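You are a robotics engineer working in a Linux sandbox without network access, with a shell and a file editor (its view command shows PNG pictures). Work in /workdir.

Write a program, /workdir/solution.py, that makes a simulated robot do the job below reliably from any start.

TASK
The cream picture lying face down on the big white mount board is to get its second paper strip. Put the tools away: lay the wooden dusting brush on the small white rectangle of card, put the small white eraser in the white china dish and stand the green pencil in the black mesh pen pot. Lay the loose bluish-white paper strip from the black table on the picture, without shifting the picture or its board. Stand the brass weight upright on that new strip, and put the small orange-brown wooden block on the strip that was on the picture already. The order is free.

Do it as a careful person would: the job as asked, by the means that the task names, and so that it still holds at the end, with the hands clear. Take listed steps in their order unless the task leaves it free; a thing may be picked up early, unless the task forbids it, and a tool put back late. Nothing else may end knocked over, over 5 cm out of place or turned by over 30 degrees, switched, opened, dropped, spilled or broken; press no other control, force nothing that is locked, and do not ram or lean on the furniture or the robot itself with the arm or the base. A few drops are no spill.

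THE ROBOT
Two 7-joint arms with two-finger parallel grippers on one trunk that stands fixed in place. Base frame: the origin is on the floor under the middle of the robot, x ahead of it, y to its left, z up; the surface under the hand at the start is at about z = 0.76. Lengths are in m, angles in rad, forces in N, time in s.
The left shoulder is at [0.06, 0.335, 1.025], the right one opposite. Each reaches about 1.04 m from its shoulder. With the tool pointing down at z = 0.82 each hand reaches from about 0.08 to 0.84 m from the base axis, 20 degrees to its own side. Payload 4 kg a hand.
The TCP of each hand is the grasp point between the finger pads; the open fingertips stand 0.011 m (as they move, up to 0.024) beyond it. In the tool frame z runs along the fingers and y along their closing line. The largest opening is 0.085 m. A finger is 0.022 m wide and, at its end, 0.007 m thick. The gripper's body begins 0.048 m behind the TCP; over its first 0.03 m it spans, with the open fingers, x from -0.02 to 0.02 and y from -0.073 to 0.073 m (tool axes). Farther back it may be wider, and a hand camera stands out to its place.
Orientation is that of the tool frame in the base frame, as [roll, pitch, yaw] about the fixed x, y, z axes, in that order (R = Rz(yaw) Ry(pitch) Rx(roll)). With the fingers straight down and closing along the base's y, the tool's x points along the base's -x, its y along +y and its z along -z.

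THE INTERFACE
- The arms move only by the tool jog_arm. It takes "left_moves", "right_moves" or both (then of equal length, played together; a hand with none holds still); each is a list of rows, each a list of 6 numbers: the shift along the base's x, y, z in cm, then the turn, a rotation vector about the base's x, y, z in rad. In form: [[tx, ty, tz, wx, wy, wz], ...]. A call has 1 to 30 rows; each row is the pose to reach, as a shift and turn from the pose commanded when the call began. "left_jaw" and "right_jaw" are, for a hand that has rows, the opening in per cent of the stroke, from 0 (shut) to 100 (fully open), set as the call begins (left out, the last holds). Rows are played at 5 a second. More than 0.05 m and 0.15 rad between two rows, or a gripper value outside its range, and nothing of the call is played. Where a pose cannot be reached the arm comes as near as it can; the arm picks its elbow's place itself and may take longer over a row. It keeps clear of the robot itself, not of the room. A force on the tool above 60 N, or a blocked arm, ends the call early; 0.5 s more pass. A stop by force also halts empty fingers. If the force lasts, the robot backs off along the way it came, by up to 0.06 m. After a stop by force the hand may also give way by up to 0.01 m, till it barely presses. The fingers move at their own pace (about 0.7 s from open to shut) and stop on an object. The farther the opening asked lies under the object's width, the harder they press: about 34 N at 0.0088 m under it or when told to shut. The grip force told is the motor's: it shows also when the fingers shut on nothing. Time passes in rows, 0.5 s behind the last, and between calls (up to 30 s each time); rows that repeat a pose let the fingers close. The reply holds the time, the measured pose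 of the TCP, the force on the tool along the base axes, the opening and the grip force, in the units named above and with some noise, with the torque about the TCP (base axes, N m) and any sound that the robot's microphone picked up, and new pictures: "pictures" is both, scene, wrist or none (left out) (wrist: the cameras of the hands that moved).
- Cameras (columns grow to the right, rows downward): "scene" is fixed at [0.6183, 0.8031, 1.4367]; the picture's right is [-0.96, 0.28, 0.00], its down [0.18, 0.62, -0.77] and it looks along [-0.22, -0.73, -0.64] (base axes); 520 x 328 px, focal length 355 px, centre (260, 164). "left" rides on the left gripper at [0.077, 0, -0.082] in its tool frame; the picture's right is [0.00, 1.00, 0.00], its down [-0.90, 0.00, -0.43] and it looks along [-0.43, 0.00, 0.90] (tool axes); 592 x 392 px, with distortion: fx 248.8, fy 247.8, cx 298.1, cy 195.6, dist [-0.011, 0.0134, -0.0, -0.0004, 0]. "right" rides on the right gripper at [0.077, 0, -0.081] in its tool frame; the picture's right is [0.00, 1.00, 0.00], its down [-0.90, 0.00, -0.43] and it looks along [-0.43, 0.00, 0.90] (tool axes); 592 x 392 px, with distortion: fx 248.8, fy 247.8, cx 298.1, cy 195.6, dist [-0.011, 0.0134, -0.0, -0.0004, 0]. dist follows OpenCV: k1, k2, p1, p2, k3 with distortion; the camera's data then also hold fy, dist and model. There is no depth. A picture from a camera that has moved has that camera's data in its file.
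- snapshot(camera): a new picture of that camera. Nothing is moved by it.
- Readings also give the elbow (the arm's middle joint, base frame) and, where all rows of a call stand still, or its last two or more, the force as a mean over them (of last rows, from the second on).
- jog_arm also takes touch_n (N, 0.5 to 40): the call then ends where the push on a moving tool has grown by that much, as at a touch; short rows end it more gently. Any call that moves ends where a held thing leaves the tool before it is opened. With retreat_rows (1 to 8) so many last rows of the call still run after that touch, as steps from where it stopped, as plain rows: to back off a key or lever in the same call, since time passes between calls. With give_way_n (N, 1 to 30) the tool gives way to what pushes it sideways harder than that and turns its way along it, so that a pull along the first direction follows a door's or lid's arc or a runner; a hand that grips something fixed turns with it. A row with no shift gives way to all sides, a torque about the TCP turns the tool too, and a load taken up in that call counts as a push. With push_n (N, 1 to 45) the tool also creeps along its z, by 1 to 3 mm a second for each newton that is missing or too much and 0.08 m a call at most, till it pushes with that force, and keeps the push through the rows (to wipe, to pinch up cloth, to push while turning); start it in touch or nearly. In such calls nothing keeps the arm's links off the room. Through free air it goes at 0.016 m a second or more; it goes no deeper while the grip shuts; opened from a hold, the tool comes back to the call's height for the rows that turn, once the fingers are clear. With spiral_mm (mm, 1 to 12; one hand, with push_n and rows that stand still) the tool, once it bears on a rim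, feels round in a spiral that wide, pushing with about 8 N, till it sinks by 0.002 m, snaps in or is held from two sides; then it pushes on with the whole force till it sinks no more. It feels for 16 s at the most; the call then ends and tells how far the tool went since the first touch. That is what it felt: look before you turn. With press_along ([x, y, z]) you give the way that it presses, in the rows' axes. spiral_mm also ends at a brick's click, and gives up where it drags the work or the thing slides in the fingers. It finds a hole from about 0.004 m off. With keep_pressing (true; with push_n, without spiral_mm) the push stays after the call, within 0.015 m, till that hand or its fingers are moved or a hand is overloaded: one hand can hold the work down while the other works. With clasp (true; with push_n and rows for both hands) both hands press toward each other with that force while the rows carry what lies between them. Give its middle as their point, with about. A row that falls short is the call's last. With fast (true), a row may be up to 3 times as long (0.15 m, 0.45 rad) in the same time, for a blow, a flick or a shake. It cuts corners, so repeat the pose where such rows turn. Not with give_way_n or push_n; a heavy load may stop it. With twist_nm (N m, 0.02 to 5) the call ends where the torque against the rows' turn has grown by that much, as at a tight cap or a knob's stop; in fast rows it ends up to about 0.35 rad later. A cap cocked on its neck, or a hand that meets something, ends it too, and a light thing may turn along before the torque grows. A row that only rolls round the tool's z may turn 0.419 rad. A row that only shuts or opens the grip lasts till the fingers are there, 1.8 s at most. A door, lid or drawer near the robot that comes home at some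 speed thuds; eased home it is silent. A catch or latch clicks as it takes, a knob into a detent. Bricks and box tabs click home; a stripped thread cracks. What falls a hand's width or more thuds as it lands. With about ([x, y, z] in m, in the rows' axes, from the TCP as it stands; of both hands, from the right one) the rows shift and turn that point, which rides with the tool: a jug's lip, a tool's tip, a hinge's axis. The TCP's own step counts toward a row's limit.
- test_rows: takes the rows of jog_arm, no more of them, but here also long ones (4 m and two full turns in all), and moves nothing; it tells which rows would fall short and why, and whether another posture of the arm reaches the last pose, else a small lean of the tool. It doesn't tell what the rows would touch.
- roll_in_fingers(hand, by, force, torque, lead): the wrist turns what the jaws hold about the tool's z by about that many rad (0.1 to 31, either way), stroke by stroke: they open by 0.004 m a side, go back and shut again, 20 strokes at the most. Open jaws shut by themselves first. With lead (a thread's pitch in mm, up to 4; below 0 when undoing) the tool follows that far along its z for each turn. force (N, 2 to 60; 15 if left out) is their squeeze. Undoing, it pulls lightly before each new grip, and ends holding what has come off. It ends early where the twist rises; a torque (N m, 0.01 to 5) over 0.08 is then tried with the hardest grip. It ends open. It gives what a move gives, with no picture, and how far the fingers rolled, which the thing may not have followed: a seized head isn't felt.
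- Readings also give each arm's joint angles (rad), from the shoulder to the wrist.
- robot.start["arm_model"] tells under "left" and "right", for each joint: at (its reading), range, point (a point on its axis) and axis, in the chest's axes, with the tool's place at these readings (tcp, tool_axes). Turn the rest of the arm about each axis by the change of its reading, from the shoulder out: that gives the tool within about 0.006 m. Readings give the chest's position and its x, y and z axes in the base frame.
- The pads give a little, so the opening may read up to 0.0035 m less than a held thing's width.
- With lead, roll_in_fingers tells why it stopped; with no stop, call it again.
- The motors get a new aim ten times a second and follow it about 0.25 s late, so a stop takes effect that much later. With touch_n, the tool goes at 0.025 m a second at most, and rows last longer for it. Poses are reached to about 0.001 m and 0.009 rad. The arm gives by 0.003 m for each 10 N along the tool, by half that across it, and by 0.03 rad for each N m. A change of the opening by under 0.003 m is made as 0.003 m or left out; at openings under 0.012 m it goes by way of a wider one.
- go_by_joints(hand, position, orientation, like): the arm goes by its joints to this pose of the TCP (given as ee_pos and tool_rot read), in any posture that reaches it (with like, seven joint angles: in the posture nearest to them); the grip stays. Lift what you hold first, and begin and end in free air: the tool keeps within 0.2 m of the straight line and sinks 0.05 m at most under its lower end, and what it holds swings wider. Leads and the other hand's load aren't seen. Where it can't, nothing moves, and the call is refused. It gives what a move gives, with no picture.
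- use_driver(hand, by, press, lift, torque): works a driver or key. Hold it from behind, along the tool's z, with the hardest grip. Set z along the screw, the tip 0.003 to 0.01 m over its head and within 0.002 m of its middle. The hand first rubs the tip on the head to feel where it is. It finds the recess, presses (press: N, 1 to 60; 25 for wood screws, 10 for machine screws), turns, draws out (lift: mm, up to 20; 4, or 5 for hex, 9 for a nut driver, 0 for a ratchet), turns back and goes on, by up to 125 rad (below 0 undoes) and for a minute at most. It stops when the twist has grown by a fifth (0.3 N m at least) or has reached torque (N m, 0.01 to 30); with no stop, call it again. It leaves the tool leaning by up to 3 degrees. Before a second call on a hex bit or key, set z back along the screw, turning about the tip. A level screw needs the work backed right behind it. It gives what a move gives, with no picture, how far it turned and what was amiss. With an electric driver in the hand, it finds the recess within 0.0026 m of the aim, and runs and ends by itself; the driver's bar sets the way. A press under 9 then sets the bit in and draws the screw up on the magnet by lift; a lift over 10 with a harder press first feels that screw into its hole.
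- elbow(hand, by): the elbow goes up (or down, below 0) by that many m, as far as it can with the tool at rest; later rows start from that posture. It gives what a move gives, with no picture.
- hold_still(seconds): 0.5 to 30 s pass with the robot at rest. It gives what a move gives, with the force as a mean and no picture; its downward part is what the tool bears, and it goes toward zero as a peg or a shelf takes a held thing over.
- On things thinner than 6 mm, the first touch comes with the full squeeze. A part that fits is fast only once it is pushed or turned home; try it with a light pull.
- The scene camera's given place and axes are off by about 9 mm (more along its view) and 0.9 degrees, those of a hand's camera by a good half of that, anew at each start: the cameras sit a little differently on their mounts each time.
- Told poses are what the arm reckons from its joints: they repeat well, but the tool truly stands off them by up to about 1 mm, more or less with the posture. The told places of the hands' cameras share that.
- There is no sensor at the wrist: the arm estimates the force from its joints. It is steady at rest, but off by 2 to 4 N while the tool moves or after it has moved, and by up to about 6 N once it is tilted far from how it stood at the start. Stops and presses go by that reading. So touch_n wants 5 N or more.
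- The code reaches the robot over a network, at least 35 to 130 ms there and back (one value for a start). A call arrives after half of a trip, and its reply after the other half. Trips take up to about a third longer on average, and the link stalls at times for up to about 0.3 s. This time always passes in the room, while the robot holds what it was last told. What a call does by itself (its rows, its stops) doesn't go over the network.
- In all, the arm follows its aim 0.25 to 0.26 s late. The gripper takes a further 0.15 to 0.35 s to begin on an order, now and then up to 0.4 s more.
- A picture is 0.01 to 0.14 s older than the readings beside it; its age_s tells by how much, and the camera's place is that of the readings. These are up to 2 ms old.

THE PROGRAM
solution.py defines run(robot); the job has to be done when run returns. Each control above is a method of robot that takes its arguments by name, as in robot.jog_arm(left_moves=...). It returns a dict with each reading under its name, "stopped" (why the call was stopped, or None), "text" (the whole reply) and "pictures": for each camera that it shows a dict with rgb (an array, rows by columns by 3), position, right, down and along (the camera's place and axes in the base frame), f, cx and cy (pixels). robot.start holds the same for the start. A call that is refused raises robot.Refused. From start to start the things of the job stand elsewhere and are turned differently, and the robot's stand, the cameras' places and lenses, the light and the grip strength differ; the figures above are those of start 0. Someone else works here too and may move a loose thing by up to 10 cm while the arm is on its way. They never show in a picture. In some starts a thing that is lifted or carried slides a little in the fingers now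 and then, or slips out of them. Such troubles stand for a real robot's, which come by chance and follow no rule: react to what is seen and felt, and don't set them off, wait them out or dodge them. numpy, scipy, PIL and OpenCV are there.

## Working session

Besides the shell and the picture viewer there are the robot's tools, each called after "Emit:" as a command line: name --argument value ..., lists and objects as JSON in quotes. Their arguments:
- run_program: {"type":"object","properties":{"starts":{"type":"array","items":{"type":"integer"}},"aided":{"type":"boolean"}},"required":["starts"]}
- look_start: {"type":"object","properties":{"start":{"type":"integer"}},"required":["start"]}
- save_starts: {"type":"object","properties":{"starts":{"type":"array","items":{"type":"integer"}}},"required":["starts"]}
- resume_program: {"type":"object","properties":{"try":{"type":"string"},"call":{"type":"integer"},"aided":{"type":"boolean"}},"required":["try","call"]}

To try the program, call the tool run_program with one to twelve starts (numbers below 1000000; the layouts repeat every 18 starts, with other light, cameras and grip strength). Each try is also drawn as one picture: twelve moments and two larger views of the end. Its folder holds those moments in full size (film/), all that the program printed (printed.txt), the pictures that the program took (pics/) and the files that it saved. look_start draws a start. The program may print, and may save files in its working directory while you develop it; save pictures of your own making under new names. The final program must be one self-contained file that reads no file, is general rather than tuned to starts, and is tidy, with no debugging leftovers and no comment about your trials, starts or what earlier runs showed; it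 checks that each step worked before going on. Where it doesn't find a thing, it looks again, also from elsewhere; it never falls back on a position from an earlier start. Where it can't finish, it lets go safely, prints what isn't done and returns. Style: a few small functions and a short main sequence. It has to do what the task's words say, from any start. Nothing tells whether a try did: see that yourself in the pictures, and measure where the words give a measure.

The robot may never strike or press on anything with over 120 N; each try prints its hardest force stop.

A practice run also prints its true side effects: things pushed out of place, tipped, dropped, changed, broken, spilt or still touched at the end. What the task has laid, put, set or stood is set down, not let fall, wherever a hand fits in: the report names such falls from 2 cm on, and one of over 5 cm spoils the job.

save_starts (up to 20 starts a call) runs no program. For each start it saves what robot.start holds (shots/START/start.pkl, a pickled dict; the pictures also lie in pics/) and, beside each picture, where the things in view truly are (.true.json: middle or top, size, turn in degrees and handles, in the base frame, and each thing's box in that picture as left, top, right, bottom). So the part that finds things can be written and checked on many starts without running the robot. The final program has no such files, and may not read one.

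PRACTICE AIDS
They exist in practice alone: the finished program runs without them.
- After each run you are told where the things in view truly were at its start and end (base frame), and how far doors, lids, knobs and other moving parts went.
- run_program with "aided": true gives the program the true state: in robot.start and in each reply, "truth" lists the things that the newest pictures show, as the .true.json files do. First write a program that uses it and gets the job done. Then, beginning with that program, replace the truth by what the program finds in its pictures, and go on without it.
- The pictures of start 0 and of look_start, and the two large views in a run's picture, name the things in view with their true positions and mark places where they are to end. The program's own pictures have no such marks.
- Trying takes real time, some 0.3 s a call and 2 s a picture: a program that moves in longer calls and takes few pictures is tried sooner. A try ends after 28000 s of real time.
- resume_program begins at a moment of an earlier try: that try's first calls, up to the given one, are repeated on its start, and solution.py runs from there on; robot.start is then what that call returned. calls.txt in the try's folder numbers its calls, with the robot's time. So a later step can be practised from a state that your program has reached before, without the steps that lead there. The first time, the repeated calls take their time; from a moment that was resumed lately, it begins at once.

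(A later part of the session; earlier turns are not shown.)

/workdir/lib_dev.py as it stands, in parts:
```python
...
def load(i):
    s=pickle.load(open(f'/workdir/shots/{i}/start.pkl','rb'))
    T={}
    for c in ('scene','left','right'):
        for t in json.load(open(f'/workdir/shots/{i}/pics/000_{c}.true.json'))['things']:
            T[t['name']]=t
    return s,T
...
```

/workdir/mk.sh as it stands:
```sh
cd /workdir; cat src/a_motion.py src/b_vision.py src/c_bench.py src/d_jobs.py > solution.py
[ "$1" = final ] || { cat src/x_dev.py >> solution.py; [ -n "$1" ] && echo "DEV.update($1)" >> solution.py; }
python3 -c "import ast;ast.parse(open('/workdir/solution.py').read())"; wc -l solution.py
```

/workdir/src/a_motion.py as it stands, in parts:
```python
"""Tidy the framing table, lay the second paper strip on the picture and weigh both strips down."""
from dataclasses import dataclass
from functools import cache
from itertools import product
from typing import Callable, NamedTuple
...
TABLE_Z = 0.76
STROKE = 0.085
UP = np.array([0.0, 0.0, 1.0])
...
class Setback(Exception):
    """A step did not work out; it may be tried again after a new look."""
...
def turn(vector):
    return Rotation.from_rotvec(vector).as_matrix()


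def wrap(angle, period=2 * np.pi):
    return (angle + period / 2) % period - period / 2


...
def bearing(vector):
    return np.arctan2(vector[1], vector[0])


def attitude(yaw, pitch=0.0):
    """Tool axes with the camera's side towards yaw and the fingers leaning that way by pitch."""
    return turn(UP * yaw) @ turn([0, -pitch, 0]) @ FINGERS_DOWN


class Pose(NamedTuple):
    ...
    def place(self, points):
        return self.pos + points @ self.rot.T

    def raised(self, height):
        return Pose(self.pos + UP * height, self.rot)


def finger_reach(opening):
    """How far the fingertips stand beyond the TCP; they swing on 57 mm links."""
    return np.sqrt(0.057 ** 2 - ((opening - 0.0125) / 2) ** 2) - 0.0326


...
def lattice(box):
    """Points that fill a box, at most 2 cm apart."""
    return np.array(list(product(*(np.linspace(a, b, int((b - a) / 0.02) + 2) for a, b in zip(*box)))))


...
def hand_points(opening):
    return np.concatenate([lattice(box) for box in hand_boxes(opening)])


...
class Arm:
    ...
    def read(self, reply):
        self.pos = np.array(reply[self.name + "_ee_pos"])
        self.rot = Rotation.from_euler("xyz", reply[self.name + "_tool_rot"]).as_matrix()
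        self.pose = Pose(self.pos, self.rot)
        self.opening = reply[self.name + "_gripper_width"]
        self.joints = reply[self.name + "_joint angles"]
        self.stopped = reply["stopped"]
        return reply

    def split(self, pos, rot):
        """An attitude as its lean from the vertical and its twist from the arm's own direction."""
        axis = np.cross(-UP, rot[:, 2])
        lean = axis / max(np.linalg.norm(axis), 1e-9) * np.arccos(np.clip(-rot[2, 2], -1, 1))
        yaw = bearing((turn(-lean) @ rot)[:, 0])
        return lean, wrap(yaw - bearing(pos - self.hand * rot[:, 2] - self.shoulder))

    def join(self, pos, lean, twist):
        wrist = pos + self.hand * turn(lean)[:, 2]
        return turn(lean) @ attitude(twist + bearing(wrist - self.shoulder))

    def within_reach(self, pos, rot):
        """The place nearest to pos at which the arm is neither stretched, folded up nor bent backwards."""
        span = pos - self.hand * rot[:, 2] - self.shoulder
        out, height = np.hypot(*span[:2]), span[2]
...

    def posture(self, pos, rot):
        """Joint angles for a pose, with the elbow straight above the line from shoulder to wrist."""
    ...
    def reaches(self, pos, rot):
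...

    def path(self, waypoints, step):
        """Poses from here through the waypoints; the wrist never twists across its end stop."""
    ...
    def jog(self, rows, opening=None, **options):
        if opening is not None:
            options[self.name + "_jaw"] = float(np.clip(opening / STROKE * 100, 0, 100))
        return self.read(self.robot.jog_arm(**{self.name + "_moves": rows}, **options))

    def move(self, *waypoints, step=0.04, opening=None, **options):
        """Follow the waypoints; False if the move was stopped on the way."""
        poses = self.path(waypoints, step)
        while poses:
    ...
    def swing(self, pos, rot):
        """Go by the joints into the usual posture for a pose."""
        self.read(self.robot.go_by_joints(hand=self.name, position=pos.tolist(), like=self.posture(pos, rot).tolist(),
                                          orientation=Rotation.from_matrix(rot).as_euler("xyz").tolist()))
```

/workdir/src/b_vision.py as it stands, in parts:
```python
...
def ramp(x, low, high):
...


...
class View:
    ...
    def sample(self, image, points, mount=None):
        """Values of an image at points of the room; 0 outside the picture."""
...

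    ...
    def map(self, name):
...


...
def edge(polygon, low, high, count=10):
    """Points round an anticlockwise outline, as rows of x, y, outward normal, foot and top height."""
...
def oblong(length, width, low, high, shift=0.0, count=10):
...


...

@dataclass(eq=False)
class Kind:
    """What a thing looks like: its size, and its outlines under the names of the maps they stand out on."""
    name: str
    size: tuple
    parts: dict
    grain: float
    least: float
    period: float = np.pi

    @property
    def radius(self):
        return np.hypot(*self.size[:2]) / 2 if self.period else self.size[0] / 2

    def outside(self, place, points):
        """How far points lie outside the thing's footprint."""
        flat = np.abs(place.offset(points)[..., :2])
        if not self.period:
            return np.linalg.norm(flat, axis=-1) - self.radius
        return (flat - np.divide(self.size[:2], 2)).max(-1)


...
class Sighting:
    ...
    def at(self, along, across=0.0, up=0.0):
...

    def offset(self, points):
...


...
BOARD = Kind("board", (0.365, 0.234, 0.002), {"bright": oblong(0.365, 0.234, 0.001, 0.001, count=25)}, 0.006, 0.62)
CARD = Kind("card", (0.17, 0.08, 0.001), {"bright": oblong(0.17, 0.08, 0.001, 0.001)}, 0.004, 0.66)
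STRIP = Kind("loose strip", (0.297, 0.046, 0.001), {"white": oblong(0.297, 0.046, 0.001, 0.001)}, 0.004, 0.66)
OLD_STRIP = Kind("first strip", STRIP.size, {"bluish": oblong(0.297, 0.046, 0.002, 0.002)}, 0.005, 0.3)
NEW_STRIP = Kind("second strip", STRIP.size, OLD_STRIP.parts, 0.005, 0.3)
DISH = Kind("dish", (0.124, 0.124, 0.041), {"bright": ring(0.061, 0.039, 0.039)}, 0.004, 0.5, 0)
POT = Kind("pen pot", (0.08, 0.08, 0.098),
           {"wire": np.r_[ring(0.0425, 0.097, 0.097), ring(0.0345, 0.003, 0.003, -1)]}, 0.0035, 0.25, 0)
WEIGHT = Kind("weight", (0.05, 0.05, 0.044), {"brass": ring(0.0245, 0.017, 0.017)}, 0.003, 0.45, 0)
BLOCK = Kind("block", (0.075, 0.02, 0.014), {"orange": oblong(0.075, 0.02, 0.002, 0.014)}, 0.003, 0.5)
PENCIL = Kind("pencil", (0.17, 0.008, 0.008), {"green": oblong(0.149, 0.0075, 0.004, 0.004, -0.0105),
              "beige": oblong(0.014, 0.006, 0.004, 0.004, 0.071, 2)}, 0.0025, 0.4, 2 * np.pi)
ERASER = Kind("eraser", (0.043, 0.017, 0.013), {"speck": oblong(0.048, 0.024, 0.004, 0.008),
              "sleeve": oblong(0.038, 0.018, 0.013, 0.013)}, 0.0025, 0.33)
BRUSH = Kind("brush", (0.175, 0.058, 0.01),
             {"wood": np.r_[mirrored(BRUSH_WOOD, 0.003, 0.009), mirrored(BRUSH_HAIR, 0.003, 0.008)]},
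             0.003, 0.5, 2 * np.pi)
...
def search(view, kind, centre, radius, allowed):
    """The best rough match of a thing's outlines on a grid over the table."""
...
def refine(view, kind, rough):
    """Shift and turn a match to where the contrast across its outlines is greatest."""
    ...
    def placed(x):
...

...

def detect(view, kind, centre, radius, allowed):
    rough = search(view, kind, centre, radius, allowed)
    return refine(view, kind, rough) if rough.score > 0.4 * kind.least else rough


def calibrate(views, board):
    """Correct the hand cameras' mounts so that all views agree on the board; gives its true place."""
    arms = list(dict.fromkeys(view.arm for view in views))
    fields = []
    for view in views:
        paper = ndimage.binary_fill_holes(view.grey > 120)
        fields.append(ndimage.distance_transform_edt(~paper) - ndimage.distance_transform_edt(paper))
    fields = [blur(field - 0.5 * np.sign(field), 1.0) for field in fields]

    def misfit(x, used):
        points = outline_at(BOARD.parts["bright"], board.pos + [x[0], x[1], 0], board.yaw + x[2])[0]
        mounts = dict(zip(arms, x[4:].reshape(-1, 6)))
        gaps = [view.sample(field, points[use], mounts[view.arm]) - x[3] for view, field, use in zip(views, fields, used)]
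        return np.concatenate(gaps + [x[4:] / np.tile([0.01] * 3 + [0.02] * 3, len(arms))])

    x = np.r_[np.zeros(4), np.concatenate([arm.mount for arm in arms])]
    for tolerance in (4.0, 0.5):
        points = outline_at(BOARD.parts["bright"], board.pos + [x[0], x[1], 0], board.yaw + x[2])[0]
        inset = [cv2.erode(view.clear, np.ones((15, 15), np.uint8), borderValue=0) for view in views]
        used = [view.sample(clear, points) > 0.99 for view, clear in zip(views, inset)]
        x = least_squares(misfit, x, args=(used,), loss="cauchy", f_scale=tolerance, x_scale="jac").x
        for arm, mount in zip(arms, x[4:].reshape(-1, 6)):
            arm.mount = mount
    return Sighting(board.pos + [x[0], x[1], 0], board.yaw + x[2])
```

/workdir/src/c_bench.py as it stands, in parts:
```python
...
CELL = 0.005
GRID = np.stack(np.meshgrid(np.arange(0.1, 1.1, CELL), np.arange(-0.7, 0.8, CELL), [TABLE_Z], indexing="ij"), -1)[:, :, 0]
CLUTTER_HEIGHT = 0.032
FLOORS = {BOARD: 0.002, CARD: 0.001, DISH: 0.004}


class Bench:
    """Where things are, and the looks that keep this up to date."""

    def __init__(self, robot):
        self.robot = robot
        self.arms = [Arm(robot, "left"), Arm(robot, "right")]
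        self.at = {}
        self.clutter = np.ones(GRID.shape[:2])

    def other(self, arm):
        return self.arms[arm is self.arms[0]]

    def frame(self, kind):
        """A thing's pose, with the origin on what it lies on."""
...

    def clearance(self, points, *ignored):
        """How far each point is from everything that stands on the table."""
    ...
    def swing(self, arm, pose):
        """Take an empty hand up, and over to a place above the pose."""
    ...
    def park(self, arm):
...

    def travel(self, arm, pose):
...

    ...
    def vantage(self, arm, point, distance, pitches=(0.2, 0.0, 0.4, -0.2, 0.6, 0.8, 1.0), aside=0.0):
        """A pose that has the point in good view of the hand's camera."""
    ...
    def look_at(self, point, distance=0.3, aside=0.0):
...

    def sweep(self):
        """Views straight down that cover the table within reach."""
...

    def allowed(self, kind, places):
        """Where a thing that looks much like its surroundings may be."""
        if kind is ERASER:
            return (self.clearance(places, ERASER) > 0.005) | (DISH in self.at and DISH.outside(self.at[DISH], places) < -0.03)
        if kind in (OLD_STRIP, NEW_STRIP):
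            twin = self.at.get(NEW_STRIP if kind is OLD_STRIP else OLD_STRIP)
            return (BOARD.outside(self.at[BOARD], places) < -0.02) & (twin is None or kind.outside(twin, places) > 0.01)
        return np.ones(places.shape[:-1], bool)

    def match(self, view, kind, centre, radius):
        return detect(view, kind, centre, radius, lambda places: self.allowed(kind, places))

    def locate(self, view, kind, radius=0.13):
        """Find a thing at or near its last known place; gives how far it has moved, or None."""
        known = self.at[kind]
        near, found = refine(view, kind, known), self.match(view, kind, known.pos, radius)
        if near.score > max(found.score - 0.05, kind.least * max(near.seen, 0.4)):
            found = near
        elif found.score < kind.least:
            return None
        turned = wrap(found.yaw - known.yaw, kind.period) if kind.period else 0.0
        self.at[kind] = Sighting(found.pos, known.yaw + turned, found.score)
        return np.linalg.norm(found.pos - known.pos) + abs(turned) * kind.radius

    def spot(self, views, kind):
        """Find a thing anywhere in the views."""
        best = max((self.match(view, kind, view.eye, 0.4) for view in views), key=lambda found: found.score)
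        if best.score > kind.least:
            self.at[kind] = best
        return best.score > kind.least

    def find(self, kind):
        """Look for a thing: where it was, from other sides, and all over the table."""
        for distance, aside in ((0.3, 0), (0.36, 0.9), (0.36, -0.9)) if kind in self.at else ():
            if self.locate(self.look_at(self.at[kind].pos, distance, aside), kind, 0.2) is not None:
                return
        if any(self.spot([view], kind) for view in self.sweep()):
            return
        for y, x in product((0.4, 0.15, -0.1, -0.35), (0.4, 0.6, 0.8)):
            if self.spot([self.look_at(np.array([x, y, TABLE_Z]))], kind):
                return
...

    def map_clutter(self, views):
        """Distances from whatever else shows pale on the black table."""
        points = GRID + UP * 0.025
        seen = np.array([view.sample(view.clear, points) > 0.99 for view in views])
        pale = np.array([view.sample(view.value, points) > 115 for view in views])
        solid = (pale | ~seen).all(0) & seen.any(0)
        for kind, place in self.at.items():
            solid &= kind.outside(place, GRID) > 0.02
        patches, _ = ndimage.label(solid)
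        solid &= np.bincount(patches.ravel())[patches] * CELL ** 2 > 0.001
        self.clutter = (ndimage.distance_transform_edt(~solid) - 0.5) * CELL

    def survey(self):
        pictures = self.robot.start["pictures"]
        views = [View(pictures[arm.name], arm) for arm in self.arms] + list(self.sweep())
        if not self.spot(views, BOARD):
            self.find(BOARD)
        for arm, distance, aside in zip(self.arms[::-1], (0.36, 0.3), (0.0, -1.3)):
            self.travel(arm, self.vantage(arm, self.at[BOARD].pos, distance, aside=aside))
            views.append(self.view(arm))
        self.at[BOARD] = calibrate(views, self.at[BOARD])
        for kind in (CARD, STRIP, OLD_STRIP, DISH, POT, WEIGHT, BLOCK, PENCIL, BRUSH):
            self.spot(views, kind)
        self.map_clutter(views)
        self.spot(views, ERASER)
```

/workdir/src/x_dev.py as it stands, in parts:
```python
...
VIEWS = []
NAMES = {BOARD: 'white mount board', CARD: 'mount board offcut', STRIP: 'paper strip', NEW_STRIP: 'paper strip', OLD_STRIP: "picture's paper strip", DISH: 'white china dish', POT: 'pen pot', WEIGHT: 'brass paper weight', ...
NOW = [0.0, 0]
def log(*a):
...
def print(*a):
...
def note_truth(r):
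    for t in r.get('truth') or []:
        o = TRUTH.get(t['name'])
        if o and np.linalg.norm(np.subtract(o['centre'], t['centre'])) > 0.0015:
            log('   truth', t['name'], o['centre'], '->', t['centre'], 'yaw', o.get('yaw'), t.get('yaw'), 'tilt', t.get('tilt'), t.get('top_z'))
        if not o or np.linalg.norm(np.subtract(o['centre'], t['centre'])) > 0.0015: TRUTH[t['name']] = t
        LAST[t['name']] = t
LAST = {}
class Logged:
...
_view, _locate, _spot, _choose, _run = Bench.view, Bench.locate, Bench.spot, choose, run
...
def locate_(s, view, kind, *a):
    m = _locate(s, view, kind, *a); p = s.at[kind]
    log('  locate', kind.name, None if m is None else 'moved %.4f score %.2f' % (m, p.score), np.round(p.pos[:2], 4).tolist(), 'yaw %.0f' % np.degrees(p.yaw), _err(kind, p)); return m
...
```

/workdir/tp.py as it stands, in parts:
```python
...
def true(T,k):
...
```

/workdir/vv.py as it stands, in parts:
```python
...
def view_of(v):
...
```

```bash
cd /workdir && mkdir -p old && cp -r src old/src_v1 && python3 - <<'E'
import re
def sub(f, a, b):
    s=open(f).read(); assert s.count(a)==1,(f,a,s.count(a)); open(f,'w').write(s.replace(a,b))
A='src/a_motion.py'
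sub(A,'''        return self.read(self.robot.jog_arm(**{self.name + "_moves": rows}, **options))
''','''        try:
            self.read(self.robot.jog_arm(**{self.name + "_moves": rows}, **options))
        except self.robot.Refused as refusal:
            raise Setback(f"a move was refused: {refusal}") from refusal
''')
sub(A,'''        self.stopped = reply["stopped"]
        return reply
''','''        self.stopped = reply["stopped"]
''')
sub(A,'''        """Go by the joints into the usual posture for a pose."""
        self.read(self.robot.go_by_joints(hand=self.name, position=pos.tolist(), like=self.posture(pos, rot).tolist(),
                                          orientation=Rotation.from_matrix(rot).as_euler("xyz").tolist()))
''','''        """Go by the joints into the usual posture for a pose, or else along a straight line."""
        try:
            self.read(self.robot.go_by_joints(hand=self.name, position=pos.tolist(), like=self.posture(pos, rot).tolist(),
                                              orientation=Rotation.from_matrix(rot).as_euler("xyz").tolist()))
        except self.robot.Refused:
            self.move(Pose(pos, rot))
        if self.stopped:
            raise Setback(f"the {self.name} arm was stopped on its way")

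    def holds(self, width):
        return abs(self.opening - width) < 0.005
''')
sub(A,'from dataclasses import dataclass\n','from contextlib import suppress\nfrom dataclasses import dataclass\n')
sub(A,'from itertools import product','from itertools import chain, product')
B='src/b_vision.py'
sub(B,'''    period: float = np.pi

''','''    period: float = np.pi
    host: tuple = ()

''')
sub(B,'''    """What a thing looks like: its size, and its outlines under the names of the maps they stand out on."""''',
'''    """What a thing looks like: its size, its outlines under the names of the maps they stand out on, the width
    of their edges, the least score of a true match, the turn after which it looks the same (0 if it is round),
    and what it lies on or in, with how far outside of that its middle may be."""''')
s=open(B).read(); i=s.index('OLD_STRIP = Kind'); j=s.index('DISH = Kind')
s=s[:i]+'''OLD_STRIP = Kind("first strip", STRIP.size, {"bluish": STRIP.parts["white"]}, 0.005, 0.3, host=(BOARD, -0.02))
NEW_STRIP = Kind("second strip", STRIP.size, OLD_STRIP.parts, 0.005, 0.3, host=(BOARD, 0.12))
'''+s[j:]
s=s.replace('''0.0025, 0.33)
''','''0.0025, 0.42)
DISHED_ERASER = Kind("eraser in the dish", ERASER.size, {"sleeve": oblong(0.038, 0.018, 0.015, 0.015)},
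                     0.0025, 0.42, host=(DISH, -0.02))
POTTED_PENCIL = Kind("pencil in the pot", (0.12, 0.12, 0.155), {"green": leaning(0.0075, (0.018, 0.075), (0.049, 0.125))},
                     0.0025, 0.3, 2 * np.pi, host=(POT, -0.015))
''')
s=s.replace('''@dataclass(eq=False)
class Kind:''','''def leaning(width, foot, top):
    """The two sides of a rod that rises between two points, each given as its way along and its height."""
    return np.array([[x, side * width / 2, 0, side, z, z] for side in (1, -1) for x, z in np.linspace(foot, top, 8)])


@dataclass(eq=False)
class Kind:''')
open(B,'w').write(s)
C='src/c_bench.py'
s=open(C).read(); i=s.index('    def allowed('); j=s.index('    def map_clutter')
s=s[:i]+'''    def allowed(self, kind, places):
        """Where a thing may be, to tell it from others that look much like it."""
        fit = np.full(places.shape[:-1], True)
        if kind.host:
            host, margin = kind.host
            fit &= host.outside(self.at[host], places) < margin
        if kind in (ERASER, STRIP):
            fit &= self.clearance(places, ERASER) > 0.008
        if TWINS.get(kind) in self.at:
            fit &= kind.outside(self.at[TWINS[kind]], places) > 0.01
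        return fit

    def match(self, view, kind, centre, radius):
        rough = search(view, kind, centre, radius, lambda places: self.allowed(kind, places))
        return refine(view, kind, rough) if rough.score > 0.4 * kind.least else rough

    def locate(self, view, kind, known=None, radius=0.13):
        """Find a thing at or near its last known place; gives how far it has moved, or None."""
        known = known or self.at[kind]
        near = refine(view, kind, known)
        if near.seen < 0.2:
            return None
        found = self.match(view, kind, known.pos, radius)
        enough = max(found.score - 0.05, 0.8 * kind.least * max(near.seen, 0.5))
        if near.score > enough and self.allowed(kind, near.pos[None]):
            found = near
        elif found.score < kind.least:
            return None
        turned = wrap(found.yaw - known.yaw, kind.period) if kind.period else 0.0
        self.at[kind] = Sighting(found.pos, known.yaw + turned, found.score)
        return np.linalg.norm(found.pos - known.pos) + abs(turned) * kind.radius

    def spot(self, views, kind):
        """Find a thing anywhere in the views."""
        best = max((self.match(view, kind, view.eye, 0.4) for view in views), key=lambda found: found.score)
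        if best.score > kind.least:
            self.at[kind] = best
        return best.score > kind.least

    def find(self, kind, placed=None):
        """Look for a thing, also as it shows once placed: where it was, from other sides and all over the table."""
        last = self.at.get(placed) or self.at.get(kind)
        near = (self.look_at(last.pos, *side) for side in ((0.3, 0), (0.36, 0.9), (0.36, -0.9)) if last)
        spots = (np.array([x, y, TABLE_Z]) for y, x in product((0.4, 0.15, -0.1, -0.35), (0.4, 0.6, 0.8)))
        for views in (near, chain(self.sweep(), map(self.look_at, spots))):
            for view in views:
                for look in dict.fromkeys([placed or kind, kind]):
                    if self.locate(view, look, last, 0.2) is not None if views is near else self.spot([view], look):
                        if look is not placed:
                            self.at.pop(placed, None)
                        return view
        raise Setback(f"the {kind.name} is nowhere to be seen")

'''+s[j:]
s=s.replace('''        solid &= np.bincount(patches.ravel())[patches] * CELL ** 2 > 0.001
''','''        solid &= np.bincount(patches.ravel())[patches] * CELL ** 2 > 0.001
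        solid = ndimage.binary_fill_holes(ndimage.binary_closing(solid, iterations=3))
''').replace('> 115 for','> 105 for')
s=s[:s.index('        for kind in (CARD, STRIP')]+'''        for kind in (CARD, STRIP, OLD_STRIP, DISH, POT, WEIGHT, BLOCK, PENCIL, BRUSH, ERASER):
            if kind is ERASER:
                self.map_clutter(views)
            if not self.spot(views, kind):
                with suppress(Setback):
                    self.find(kind)
'''
s=s.replace('''

class Bench:''','''TWINS = {OLD_STRIP: NEW_STRIP, NEW_STRIP: OLD_STRIP}


class Places(dict):
    def __missing__(self, kind):
        raise Setback(f"the {kind.name} has not been found")


class Bench:''').replace('DISH: 0.004}\n\nTWINS','DISH: 0.004}\nTWINS').replace('self.at = {}','self.at = Places()')
open(C,'w').write(s)
s=open(B).read(); i=s.index('def detect('); j=s.index('def calibrate'); open(B,'w').write(s[:i]+s[j:])
E
cat > src/d_jobs.py <<'E'


# ---------------------------------------------------------------- taking and setting down

@dataclass
class Hold:
    """A place to take a thing: how far along it, how wide it is there, and the fingertips' height."""
    along: float
    width: float
    tips: float
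    cost: float = 0.0

    @property
    def opening(self):
        return self.width + 0.02

    def grips(self, kind):
        """Costs and tool poses in the thing's frame."""
        for yaw, pitch in product(np.arange(0, 6.28, np.pi if kind.period else np.pi / 8), np.arange(-6, 7) * 0.13):
            rot = attitude(yaw, pitch)
            tips = [self.along, 0, self.tips + 0.011 * abs(np.sin(pitch)) + 0.004 * np.cos(pitch)]
            yield self.cost + abs(pitch) + pitch ** 2, Pose(tips - rot[:, 2] * (finger_reach(self.width) - 0.004), rot)


@dataclass
class Job:
    """A thing, its home, how it shows there, and how far from the home's middle its ends may lie."""
    words: str
    do: Callable
    thing: Kind
    home: Kind
    placed: Kind
    slack: tuple
    holds: tuple = ()
    rests: Callable = None


class Plan(NamedTuple):
    cost: float
    arm: Arm = None
    grip: Pose = None
    hold: Hold = None
    rest: Pose = None


def strain(bench, arm, pose, opening, *ignored):
    """How awkward a pose is; infinite where it is out of reach or the hand would touch something."""
    if not (arm.reaches(*pose) and arm.reaches(*pose.raised(0.03))):
        return np.inf
    gap = bench.clearance(pose.place(hand_points(opening)), *ignored).min()
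    wrist = pose.pos - arm.hand * pose.rot[:, 2]
    crossing = ramp(-arm.side * wrist[1], -0.3, 0.7)
    return 0.004 / gap + 0.06 * abs(arm.split(*pose)[1]) + crossing if gap > 0.002 else np.inf


def choose(bench, job):
    """The easiest pairing of arm, grip and resting place."""
    thing, home = bench.frame(job.thing), bench.frame(job.home)
    hollow = [DISH] if job.home is DISH else []
    picks = [Plan(cost + strain(bench, arm, thing @ grip, hold.opening, job.thing), arm, grip, hold)
             for arm, hold in product(bench.arms, job.holds) for cost, grip in hold.grips(job.thing)]
    best = Plan(np.inf)
    for pick in sorted(picks, key=lambda pick: pick.cost):
        for cost, rest in job.rests(pick.hold):
            if pick.cost + cost < best.cost:
                cost += pick.cost + strain(bench, pick.arm, home @ rest @ pick.grip, pick.hold.opening, job.thing, *hollow)
                best = pick._replace(cost=cost, rest=rest) if cost < best.cost else best
    if best.arm is None:
        raise Setback(f"no hand can take the {job.thing.name} to the {job.home.name}")
    return best


def approach(bench, kind, plan, opening):
    """Bring the fingers just above a thing, looking from ever closer; gives the pose to take it at."""
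    def sighted():
        moved = bench.locate(bench.view(plan.arm), kind)
        if moved is None or moved > 0.015:
            raise Setback(f"the {kind.name} is not where it was")
        return bench.frame(kind) @ plan.grip

    bench.travel(plan.arm, bench.frame(kind) @ plan.grip)
    plan.arm.move(*map(sighted().raised, (0.11, 0.06)), step=0.025, opening=max(opening, 0.05))
    pose = sighted()
    plan.arm.move(pose.raised(0.05), opening=opening)
    return pose


def take(bench, kind, plan):
    arm = plan.arm
    pose = approach(bench, kind, plan, plan.hold.opening)
    arm.move(pose, step=0.005, touch_n=8)
    if np.linalg.norm(arm.pos - pose.pos) > 0.003:
        raise Setback(f"the fingers did not get down to the {kind.name}")
    arm.grip(0)
    if not arm.holds(plan.hold.width):
        arm.grip(plan.hold.opening)
        raise Setback(f"the fingers did not close on the {kind.name}")
    body = lattice(np.multiply([(-0.5, -0.5, 0), (0.5, 0.5, 1)], kind.size))
    arm.load = [(body - plan.grip.pos) @ plan.grip.rot]
    return pose


def carry(bench, kind, plan, goal):
    """Take the load to above the goal, no higher than what stands in the way demands; False if that fails."""
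    arm = plan.arm
    points = np.concatenate([hand_points(plan.hold.width), *arm.load])

    def headroom(pose):
        for lift in np.arange(0, 0.25, 0.01):
            lifted = Pose(arm.within_reach(*pose.raised(lift)), pose.rot).place(points)
            if lifted[:, 2].min() > TABLE_Z + 0.022 and bench.clearance(lifted, kind).min() > 0.012:
                break
        return lift

    way = [arm.pose] + arm.path([goal], 0.02)
    lifts = ndimage.maximum_filter1d([headroom(pose) for pose in way], 5)
    return arm.move(*map(Pose.raised, way, lifts), step=0.022) and arm.holds(plan.hold.width)


def lower(plan, goal):
    """Bring the load down until it all but rests, without pressing on what it comes to lie on; False if that fails."""
    arm = plan.arm
    if np.linalg.norm((arm.pos - goal.pos)[:2]) > 0.002:
        arm.move(goal.raised(arm.pos[2] - goal.pos[2]), step=0.015)
    if arm.move(goal.raised(0.012), step=0.005, touch_n=7):
        arm.move(goal.raised(0.002), step=0.001, touch_n=5)
    return arm.holds(plan.hold.width) and np.linalg.norm(arm.pos - goal.pos) < 0.02


def stayed(bench, arm, kind):
    """Look whether the place that the hand is over has stayed put; the pot shows only to the other hand."""
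    if kind is POT:
        arm = bench.other(arm)
        bench.swing(arm, bench.vantage(arm, bench.at[POT].pos, 0.45, (1.0, 1.1, 1.2)))
    return (bench.locate(bench.view(arm), kind) or 0) < 0.012


def deliver(bench, job, plan):
    """Bring the load down at its home, following the home if that is moved."""
    def goal():
        return bench.frame(job.home) @ plan.rest @ plan.grip

    for _ in range(4):
        if not carry(bench, job.thing, plan, goal()):
            break
        if stayed(bench, plan.arm, job.home):
            if not lower(plan, goal()):
                break
            if job.home is not POT or stayed(bench, plan.arm, POT):
                return
    raise Setback(f"the {job.thing.name} did not get to the {job.home.name}")


def transfer(bench, job):
    """Take a thing to its home; where that goes wrong, set it back before letting go."""
    plan = choose(bench, job)
    arm, origin = plan.arm, take(bench, job.thing, plan)
    try:
        deliver(bench, job, plan)
        body = bench.frame(job.home) @ plan.rest
        bench.at[job.placed] = Sighting(body.pos * [1, 1, 0] + UP * TABLE_Z, bearing(body.rot[:, 0]))
    except Setback:
        if arm.holds(plan.hold.width) and carry(bench, job.thing, plan, origin):
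            lower(plan, origin)
        bench.at[job.thing].pos = arm.pose.place(arm.load[0].mean(0)) * [1, 1, 0] + UP * TABLE_Z
        raise
    finally:
        arm.load = []
        arm.grip(plan.hold.width + 0.014)
        arm.move(arm.pose.raised(0.03), step=0.012)


# ---------------------------------------------------------------- the paper strip

def draw(bench, kind, goal):
    """Arch the strip's leading end between the fingers on the bare table, draw it to the goal and let it down."""
    strip = bench.at[kind]
    lead = np.copysign(STRIP.size[0] / 2 - 0.04, strip.offset(goal.pos)[0])
    if BOARD.outside(bench.at[BOARD], strip.at(lead)) < 0.015:
        raise Setback("the strip cannot be taken without shifting the picture")
    end = Pose(goal.pos, turn(UP * (strip.yaw + wrap(goal.yaw - strip.yaw, np.pi))))
    grips = [Pose(np.array([lead, 0, finger_reach(STROKE)]), attitude(side * np.pi / 2)) for side in (1, -1)]
    plan = min((Plan(sum(strain(bench, arm, frame @ grip, STROKE) for frame in (bench.frame(kind), end)), arm, grip)
                for arm, grip in product(bench.arms, grips)), key=lambda plan: plan.cost)
    if plan.cost == np.inf:
        raise Setback("no hand can draw the strip to its place")
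    arm, start, end = plan.arm, approach(bench, kind, plan, STROKE), end @ plan.grip
    if arm.move(start.raised(0.008), step=0.005, touch_n=8):
        arm.move(start.raised(-0.008), step=0.002, touch_n=5)
    if abs(arm.pos[2] - start.pos[2]) > 0.005:
        raise Setback("the fingers did not get down to the strip")
    arm.jog([[0] * 6] * 2, push_n=8)
    arm.jog([[0] * 6] * 6, ARCH, push_n=8)
    longer = finger_reach(ARCH) - finger_reach(STROKE)
    arm.move(start.raised(longer + 0.02), step=0.004)
    if arm.move(end.raised(longer + 0.022), step=0.012):
        arm.move(end.raised(longer + 0.009), step=0.004)
    arm.grip(STROKE)
    arm.move(arm.pose.raised(0.04), step=0.01)


def lay_strip(bench, job):
    """Draw the strip to beside the first one; if it has been left half way, draw it back to the table."""
    if NEW_STRIP in bench.at:
        return draw(bench, NEW_STRIP, bench.at[STRIP])
    first = bench.at[OLD_STRIP]
    along, across, _ = first.offset(bench.at[BOARD].pos)
    goal = Sighting(first.at(along, np.copysign(0.072, across)), first.yaw)
    draw(bench, STRIP, goal)
    bench.at[NEW_STRIP] = goal


# ---------------------------------------------------------------- the jobs

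def lengthwise(shifts, rolls=(0,)):
    """Costs and poses for lying along a flat thing near its middle; a rolled thing comes down on one edge."""
    return [(3 * (abs(shift) + abs(skew) + abs(roll)),
             Pose(np.array([shift, 0, 0.029 * abs(roll)]), turn(UP * (flip + skew)) @ turn([roll, 0, 0])))
            for shift, roll, skew, flip in product(shifts, rolls, (0, 0.12, -0.12), (0, np.pi))]


def any_way_round(hold):
    return [(0.0, Pose(np.zeros(3), turn(UP * yaw))) for yaw in np.arange(0, 6.28, np.pi / 12)]


def on_end(hold):
    """Poses for the pencil on the pot's floor, leaning away from the hand."""
    rot = turn([0, -np.copysign(np.pi / 2 - 0.35, hold.along), 0])
    foot = np.array([-np.copysign(PENCIL.size[0] / 2, hold.along), 0, PENCIL.size[2] / 2])
    standing = Pose([-np.copysign(0.015, hold.along), 0, 0.003] - rot @ foot, rot)
    return [(cost, pose @ standing) for cost, pose in any_way_round(hold)]


JOBS = [
    Job("put the eraser in the dish", transfer, ERASER, DISH, DISHED_ERASER, (0.06, 0.06),
        (Hold(0, 0.017, 0.002),), any_way_round),
    Job("lay the brush on the card", transfer, BRUSH, CARD, BRUSH, (0.085, 0.025),
        (Hold(-0.035, 0.02, 0.0), Hold(0.04, 0.054, 0.0, 0.5)), lambda hold: lengthwise([0], np.arange(-4, 5) * 0.1)),
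    Job("put the block on the first strip", transfer, BLOCK, OLD_STRIP, BLOCK, (0.13, 0.014),
        (Hold(0, 0.02, 0.003), Hold(-0.02, 0.02, 0.003, 0.3), Hold(0.02, 0.02, 0.003, 0.3)),
        lambda hold: lengthwise([0, 0.05, -0.05])),
    Job("lay the second strip on the picture", lay_strip, STRIP, BOARD, NEW_STRIP, (0.16, 0.06)),
    Job("stand the weight on the second strip", transfer, WEIGHT, NEW_STRIP, WEIGHT, (0.11, 0.012),
        (Hold(0, 0.05, 0.002), Hold(0, 0.021, 0.024, 1.0)), any_way_round),
    Job("stand the pencil in the pot", transfer, PENCIL, POT, POTTED_PENCIL, (0.04, 0.04),
        (Hold(-0.055, 0.0075, -0.0018), Hold(0.05, 0.0075, -0.0018)), on_end),
]


def is_home(bench, job):
    """Whether both ends of the thing were last seen within its home."""
    if job.placed not in bench.at:
        return False
    half = (job.placed.size[0] - job.placed.size[1]) / 2
    ends = np.array([bench.at[job.placed].at(along) for along in (-half, half)])
    return (np.abs(bench.at[job.home].offset(ends)[:, :2]) < job.slack).all()


def shows_done(bench, job):
    bench.locate(bench.find(job.thing, job.placed), job.home)
    return is_home(bench, job)


def see_through(bench, job):
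    """Work at a job until a fresh look shows it done."""
    if is_home(bench, job) and shows_done(bench, job):
        return
    for _ in range(6):
        try:
            job.do(bench, job)
        except Setback as trouble:
            print(f"Trying again to {job.words}: {trouble}.")
            bench.find(job.home)
        if shows_done(bench, job):
            return
    raise Setback("it went wrong too often")


def work_round(bench):
    """Go through the jobs, leaving out those whose home is not ready; gives those that are not done."""
    undone = []
    for job in JOBS:
        try:
            if any(job.home is earlier.placed for earlier in undone):
                raise Setback(f"the {job.home.name} is not in its place")
            see_through(bench, job)
        except Setback as trouble:
            print(f"Could not {job.words}: {trouble}.")
            undone.append(job)
    return undone


def run(robot):
    bench, undone = Bench(robot), JOBS
    try:
        bench.survey()
        work_round(bench)
        undone = work_round(bench)
        for arm in bench.arms:
            bench.park(arm)
    except Setback as trouble:
        print(f"Stopping: {trouble}.")
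    print("Not done: " + "; ".join(job.words for job in undone) + "." if undone else "All done.")
E
sed -i 's/^CLUTTER_HEIGHT = 0.032/CLUTTER_HEIGHT = 0.032/' src/c_bench.py
python3 - <<'E'
f='/workdir/src/d_jobs.py'; s=open(f).read()
s=s.replace('''the paper strip

def draw''','''the paper strip

ARCH = 0.055


def draw''')
open(f,'w').write(s)
f='/workdir/src/x_dev.py'; s=open(f).read()
s=s.replace("NAMES = {BOARD","NAMES = {DISHED_ERASER: 'eraser', POTTED_PENCIL: 'green pencil', BOARD")
s=s.replace("m = _locate(s, view, kind, *a); p = s.at[kind]","m = _locate(s, view, kind, *a); p = s.at.get(kind) or a[0]")
open(f,'w').write(s)
E
bash mk.sh; cat > tq.py <<'E'
# scores of the placed kinds in saved views
from vv import *
from tp import true
for f in sys.argv[1:]:
  o=[]
  for c,v in views(f).items():
    T=v['truth']
    if not all(k in T for k in('eraser','white china dish','pen pot','green pencil')) or v['load']: continue
    w=view_of(v)
    for k,h,n in((DISHED_ERASER,DISH,'eraser'),(POTTED_PENCIL,POT,'green pencil')):
        hp=true(T,h)
        if np.linalg.norm((hp.pos-w.eye)[:2])>0.3 or w.sample(w.clear,hp.pos[None])[0]<1: continue
        r=search(w,k,hp.pos,0.06,lambda q:h.outside(hp,q)<k.host[1]); r=refine(w,k,r)
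        inside=np.linalg.norm(np.array(T[n]['centre'][:2])-hp.pos[:2])<0.04
        o.append('%s%s%.2f'%(n[0],'+' if inside else '-',r.score)+('(%.0f)'%(np.linalg.norm(r.pos-hp.pos)*1e3) if inside and h is POT else ''))
  print(f,' '.join(sorted(o)))
E
python3 tq.py 009_start0 009_start8 010_start{1,2,3,4,5,6}
```

```text
1044 solution.py
009_start0 e+0.43 e+0.58 e+0.58 e+0.63 e--0.01 g+0.27(29) g+0.84(26) g--0.00 g-0.00 g-0.00 g-0.00 g-0.00 g-0.00 g-0.01 g-0.01
009_start8 e+0.28 e+0.65 e+0.67 e-0.22 e-0.30 g+0.87(16) g-0.01 g-0.01
010_start1 e+0.41 e+0.53 e+0.67 e-0.22 g+0.81(24) g-0.00 g-0.00 g-0.01
010_start2 e+0.27 e+0.69 e-0.22 e-0.23 g+0.89(26) g-0.00 g-0.00 g-0.00 g-0.00 g-0.00 g-0.00 g-0.00 g-0.00
010_start3 e+0.58 e+0.65 e-0.22 e-0.39 g+0.88(14) g-0.00 g-0.00 g-0.00 g-0.00 g-0.00 g-0.00 g-0.00 g-0.00 g-0.00 g-0.00
010_start4 e+0.25 e+0.43 e+0.51 e+0.51 e+0.52 e+0.53 e+0.53 e+0.53 e+0.53 e+0.54 e+0.54 e+0.57 g+0.30(28) g+0.84(25) g-0.00 g-0.00 g-0.00 g-0.00 g-0.00 g-0.00 g-0.00 g-0.00 g-0.01 g-0.03 g-0.04 g-0.04 g-0.04 g-0.08 g-0.36
010_start5 e+0.27 e+0.52 e+0.57 e+0.67 e+0.69 e-0.22 g+0.91(36) g-0.01 g-0.01 g-0.01 g-0.02
010_start6 e+0.63 e-0.21 g+0.17(21) g+0.85(37) g-0.00 g-0.00 g-0.00 g-0.00 g-0.00 g-0.01
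```

```bash
cd /workdir && python3 - <<'E'
def sub(f, a, b):
    s=open(f).read(); assert s.count(a)==1,(f,a,s.count(a)); open(f,'w').write(s.replace(a,b))
sub('src/b_vision.py','0.0025, 0.42, host=(DISH','0.0025, 0.5, host=(DISH')
sub('src/b_vision.py','0.0025, 0.3, 2 * np.pi, host=(POT','0.0025, 0.5, 2 * np.pi, host=(POT')
sub('src/d_jobs.py','POTTED_PENCIL, (0.04, 0.04)','POTTED_PENCIL, (0.06, 0.06)')
s=open('src/x_dev.py').read()
s=s.replace('''    finally:
''','''    finally:
        log('END', report())
''').replace('''def run(robot):
''','''FIRST = {}
def report():
    g = lambda n: np.array(LAST[n]['centre'])
    try:
        shift = lambda n: np.abs(np.subtract(LAST[n].get('own_corners', LAST[n]['centre']), FIRST[n].get('own_corners', FIRST[n]['centre']))).max() * 1e3
        return 'picture %.0f board %.0f old %.0f' % tuple(map(shift, ('watercolour picture', 'white mount board', "picture's paper strip")))
    except Exception as e: return repr(e)
def run(robot):
''').replace("        LAST[t['name']] = t\n","        LAST[t['name']] = t; FIRST.setdefault(t['name'], t)\n")
open('src/x_dev.py','w').write(s)
E
bash mk.sh
```

```text
1052 solution.py
```

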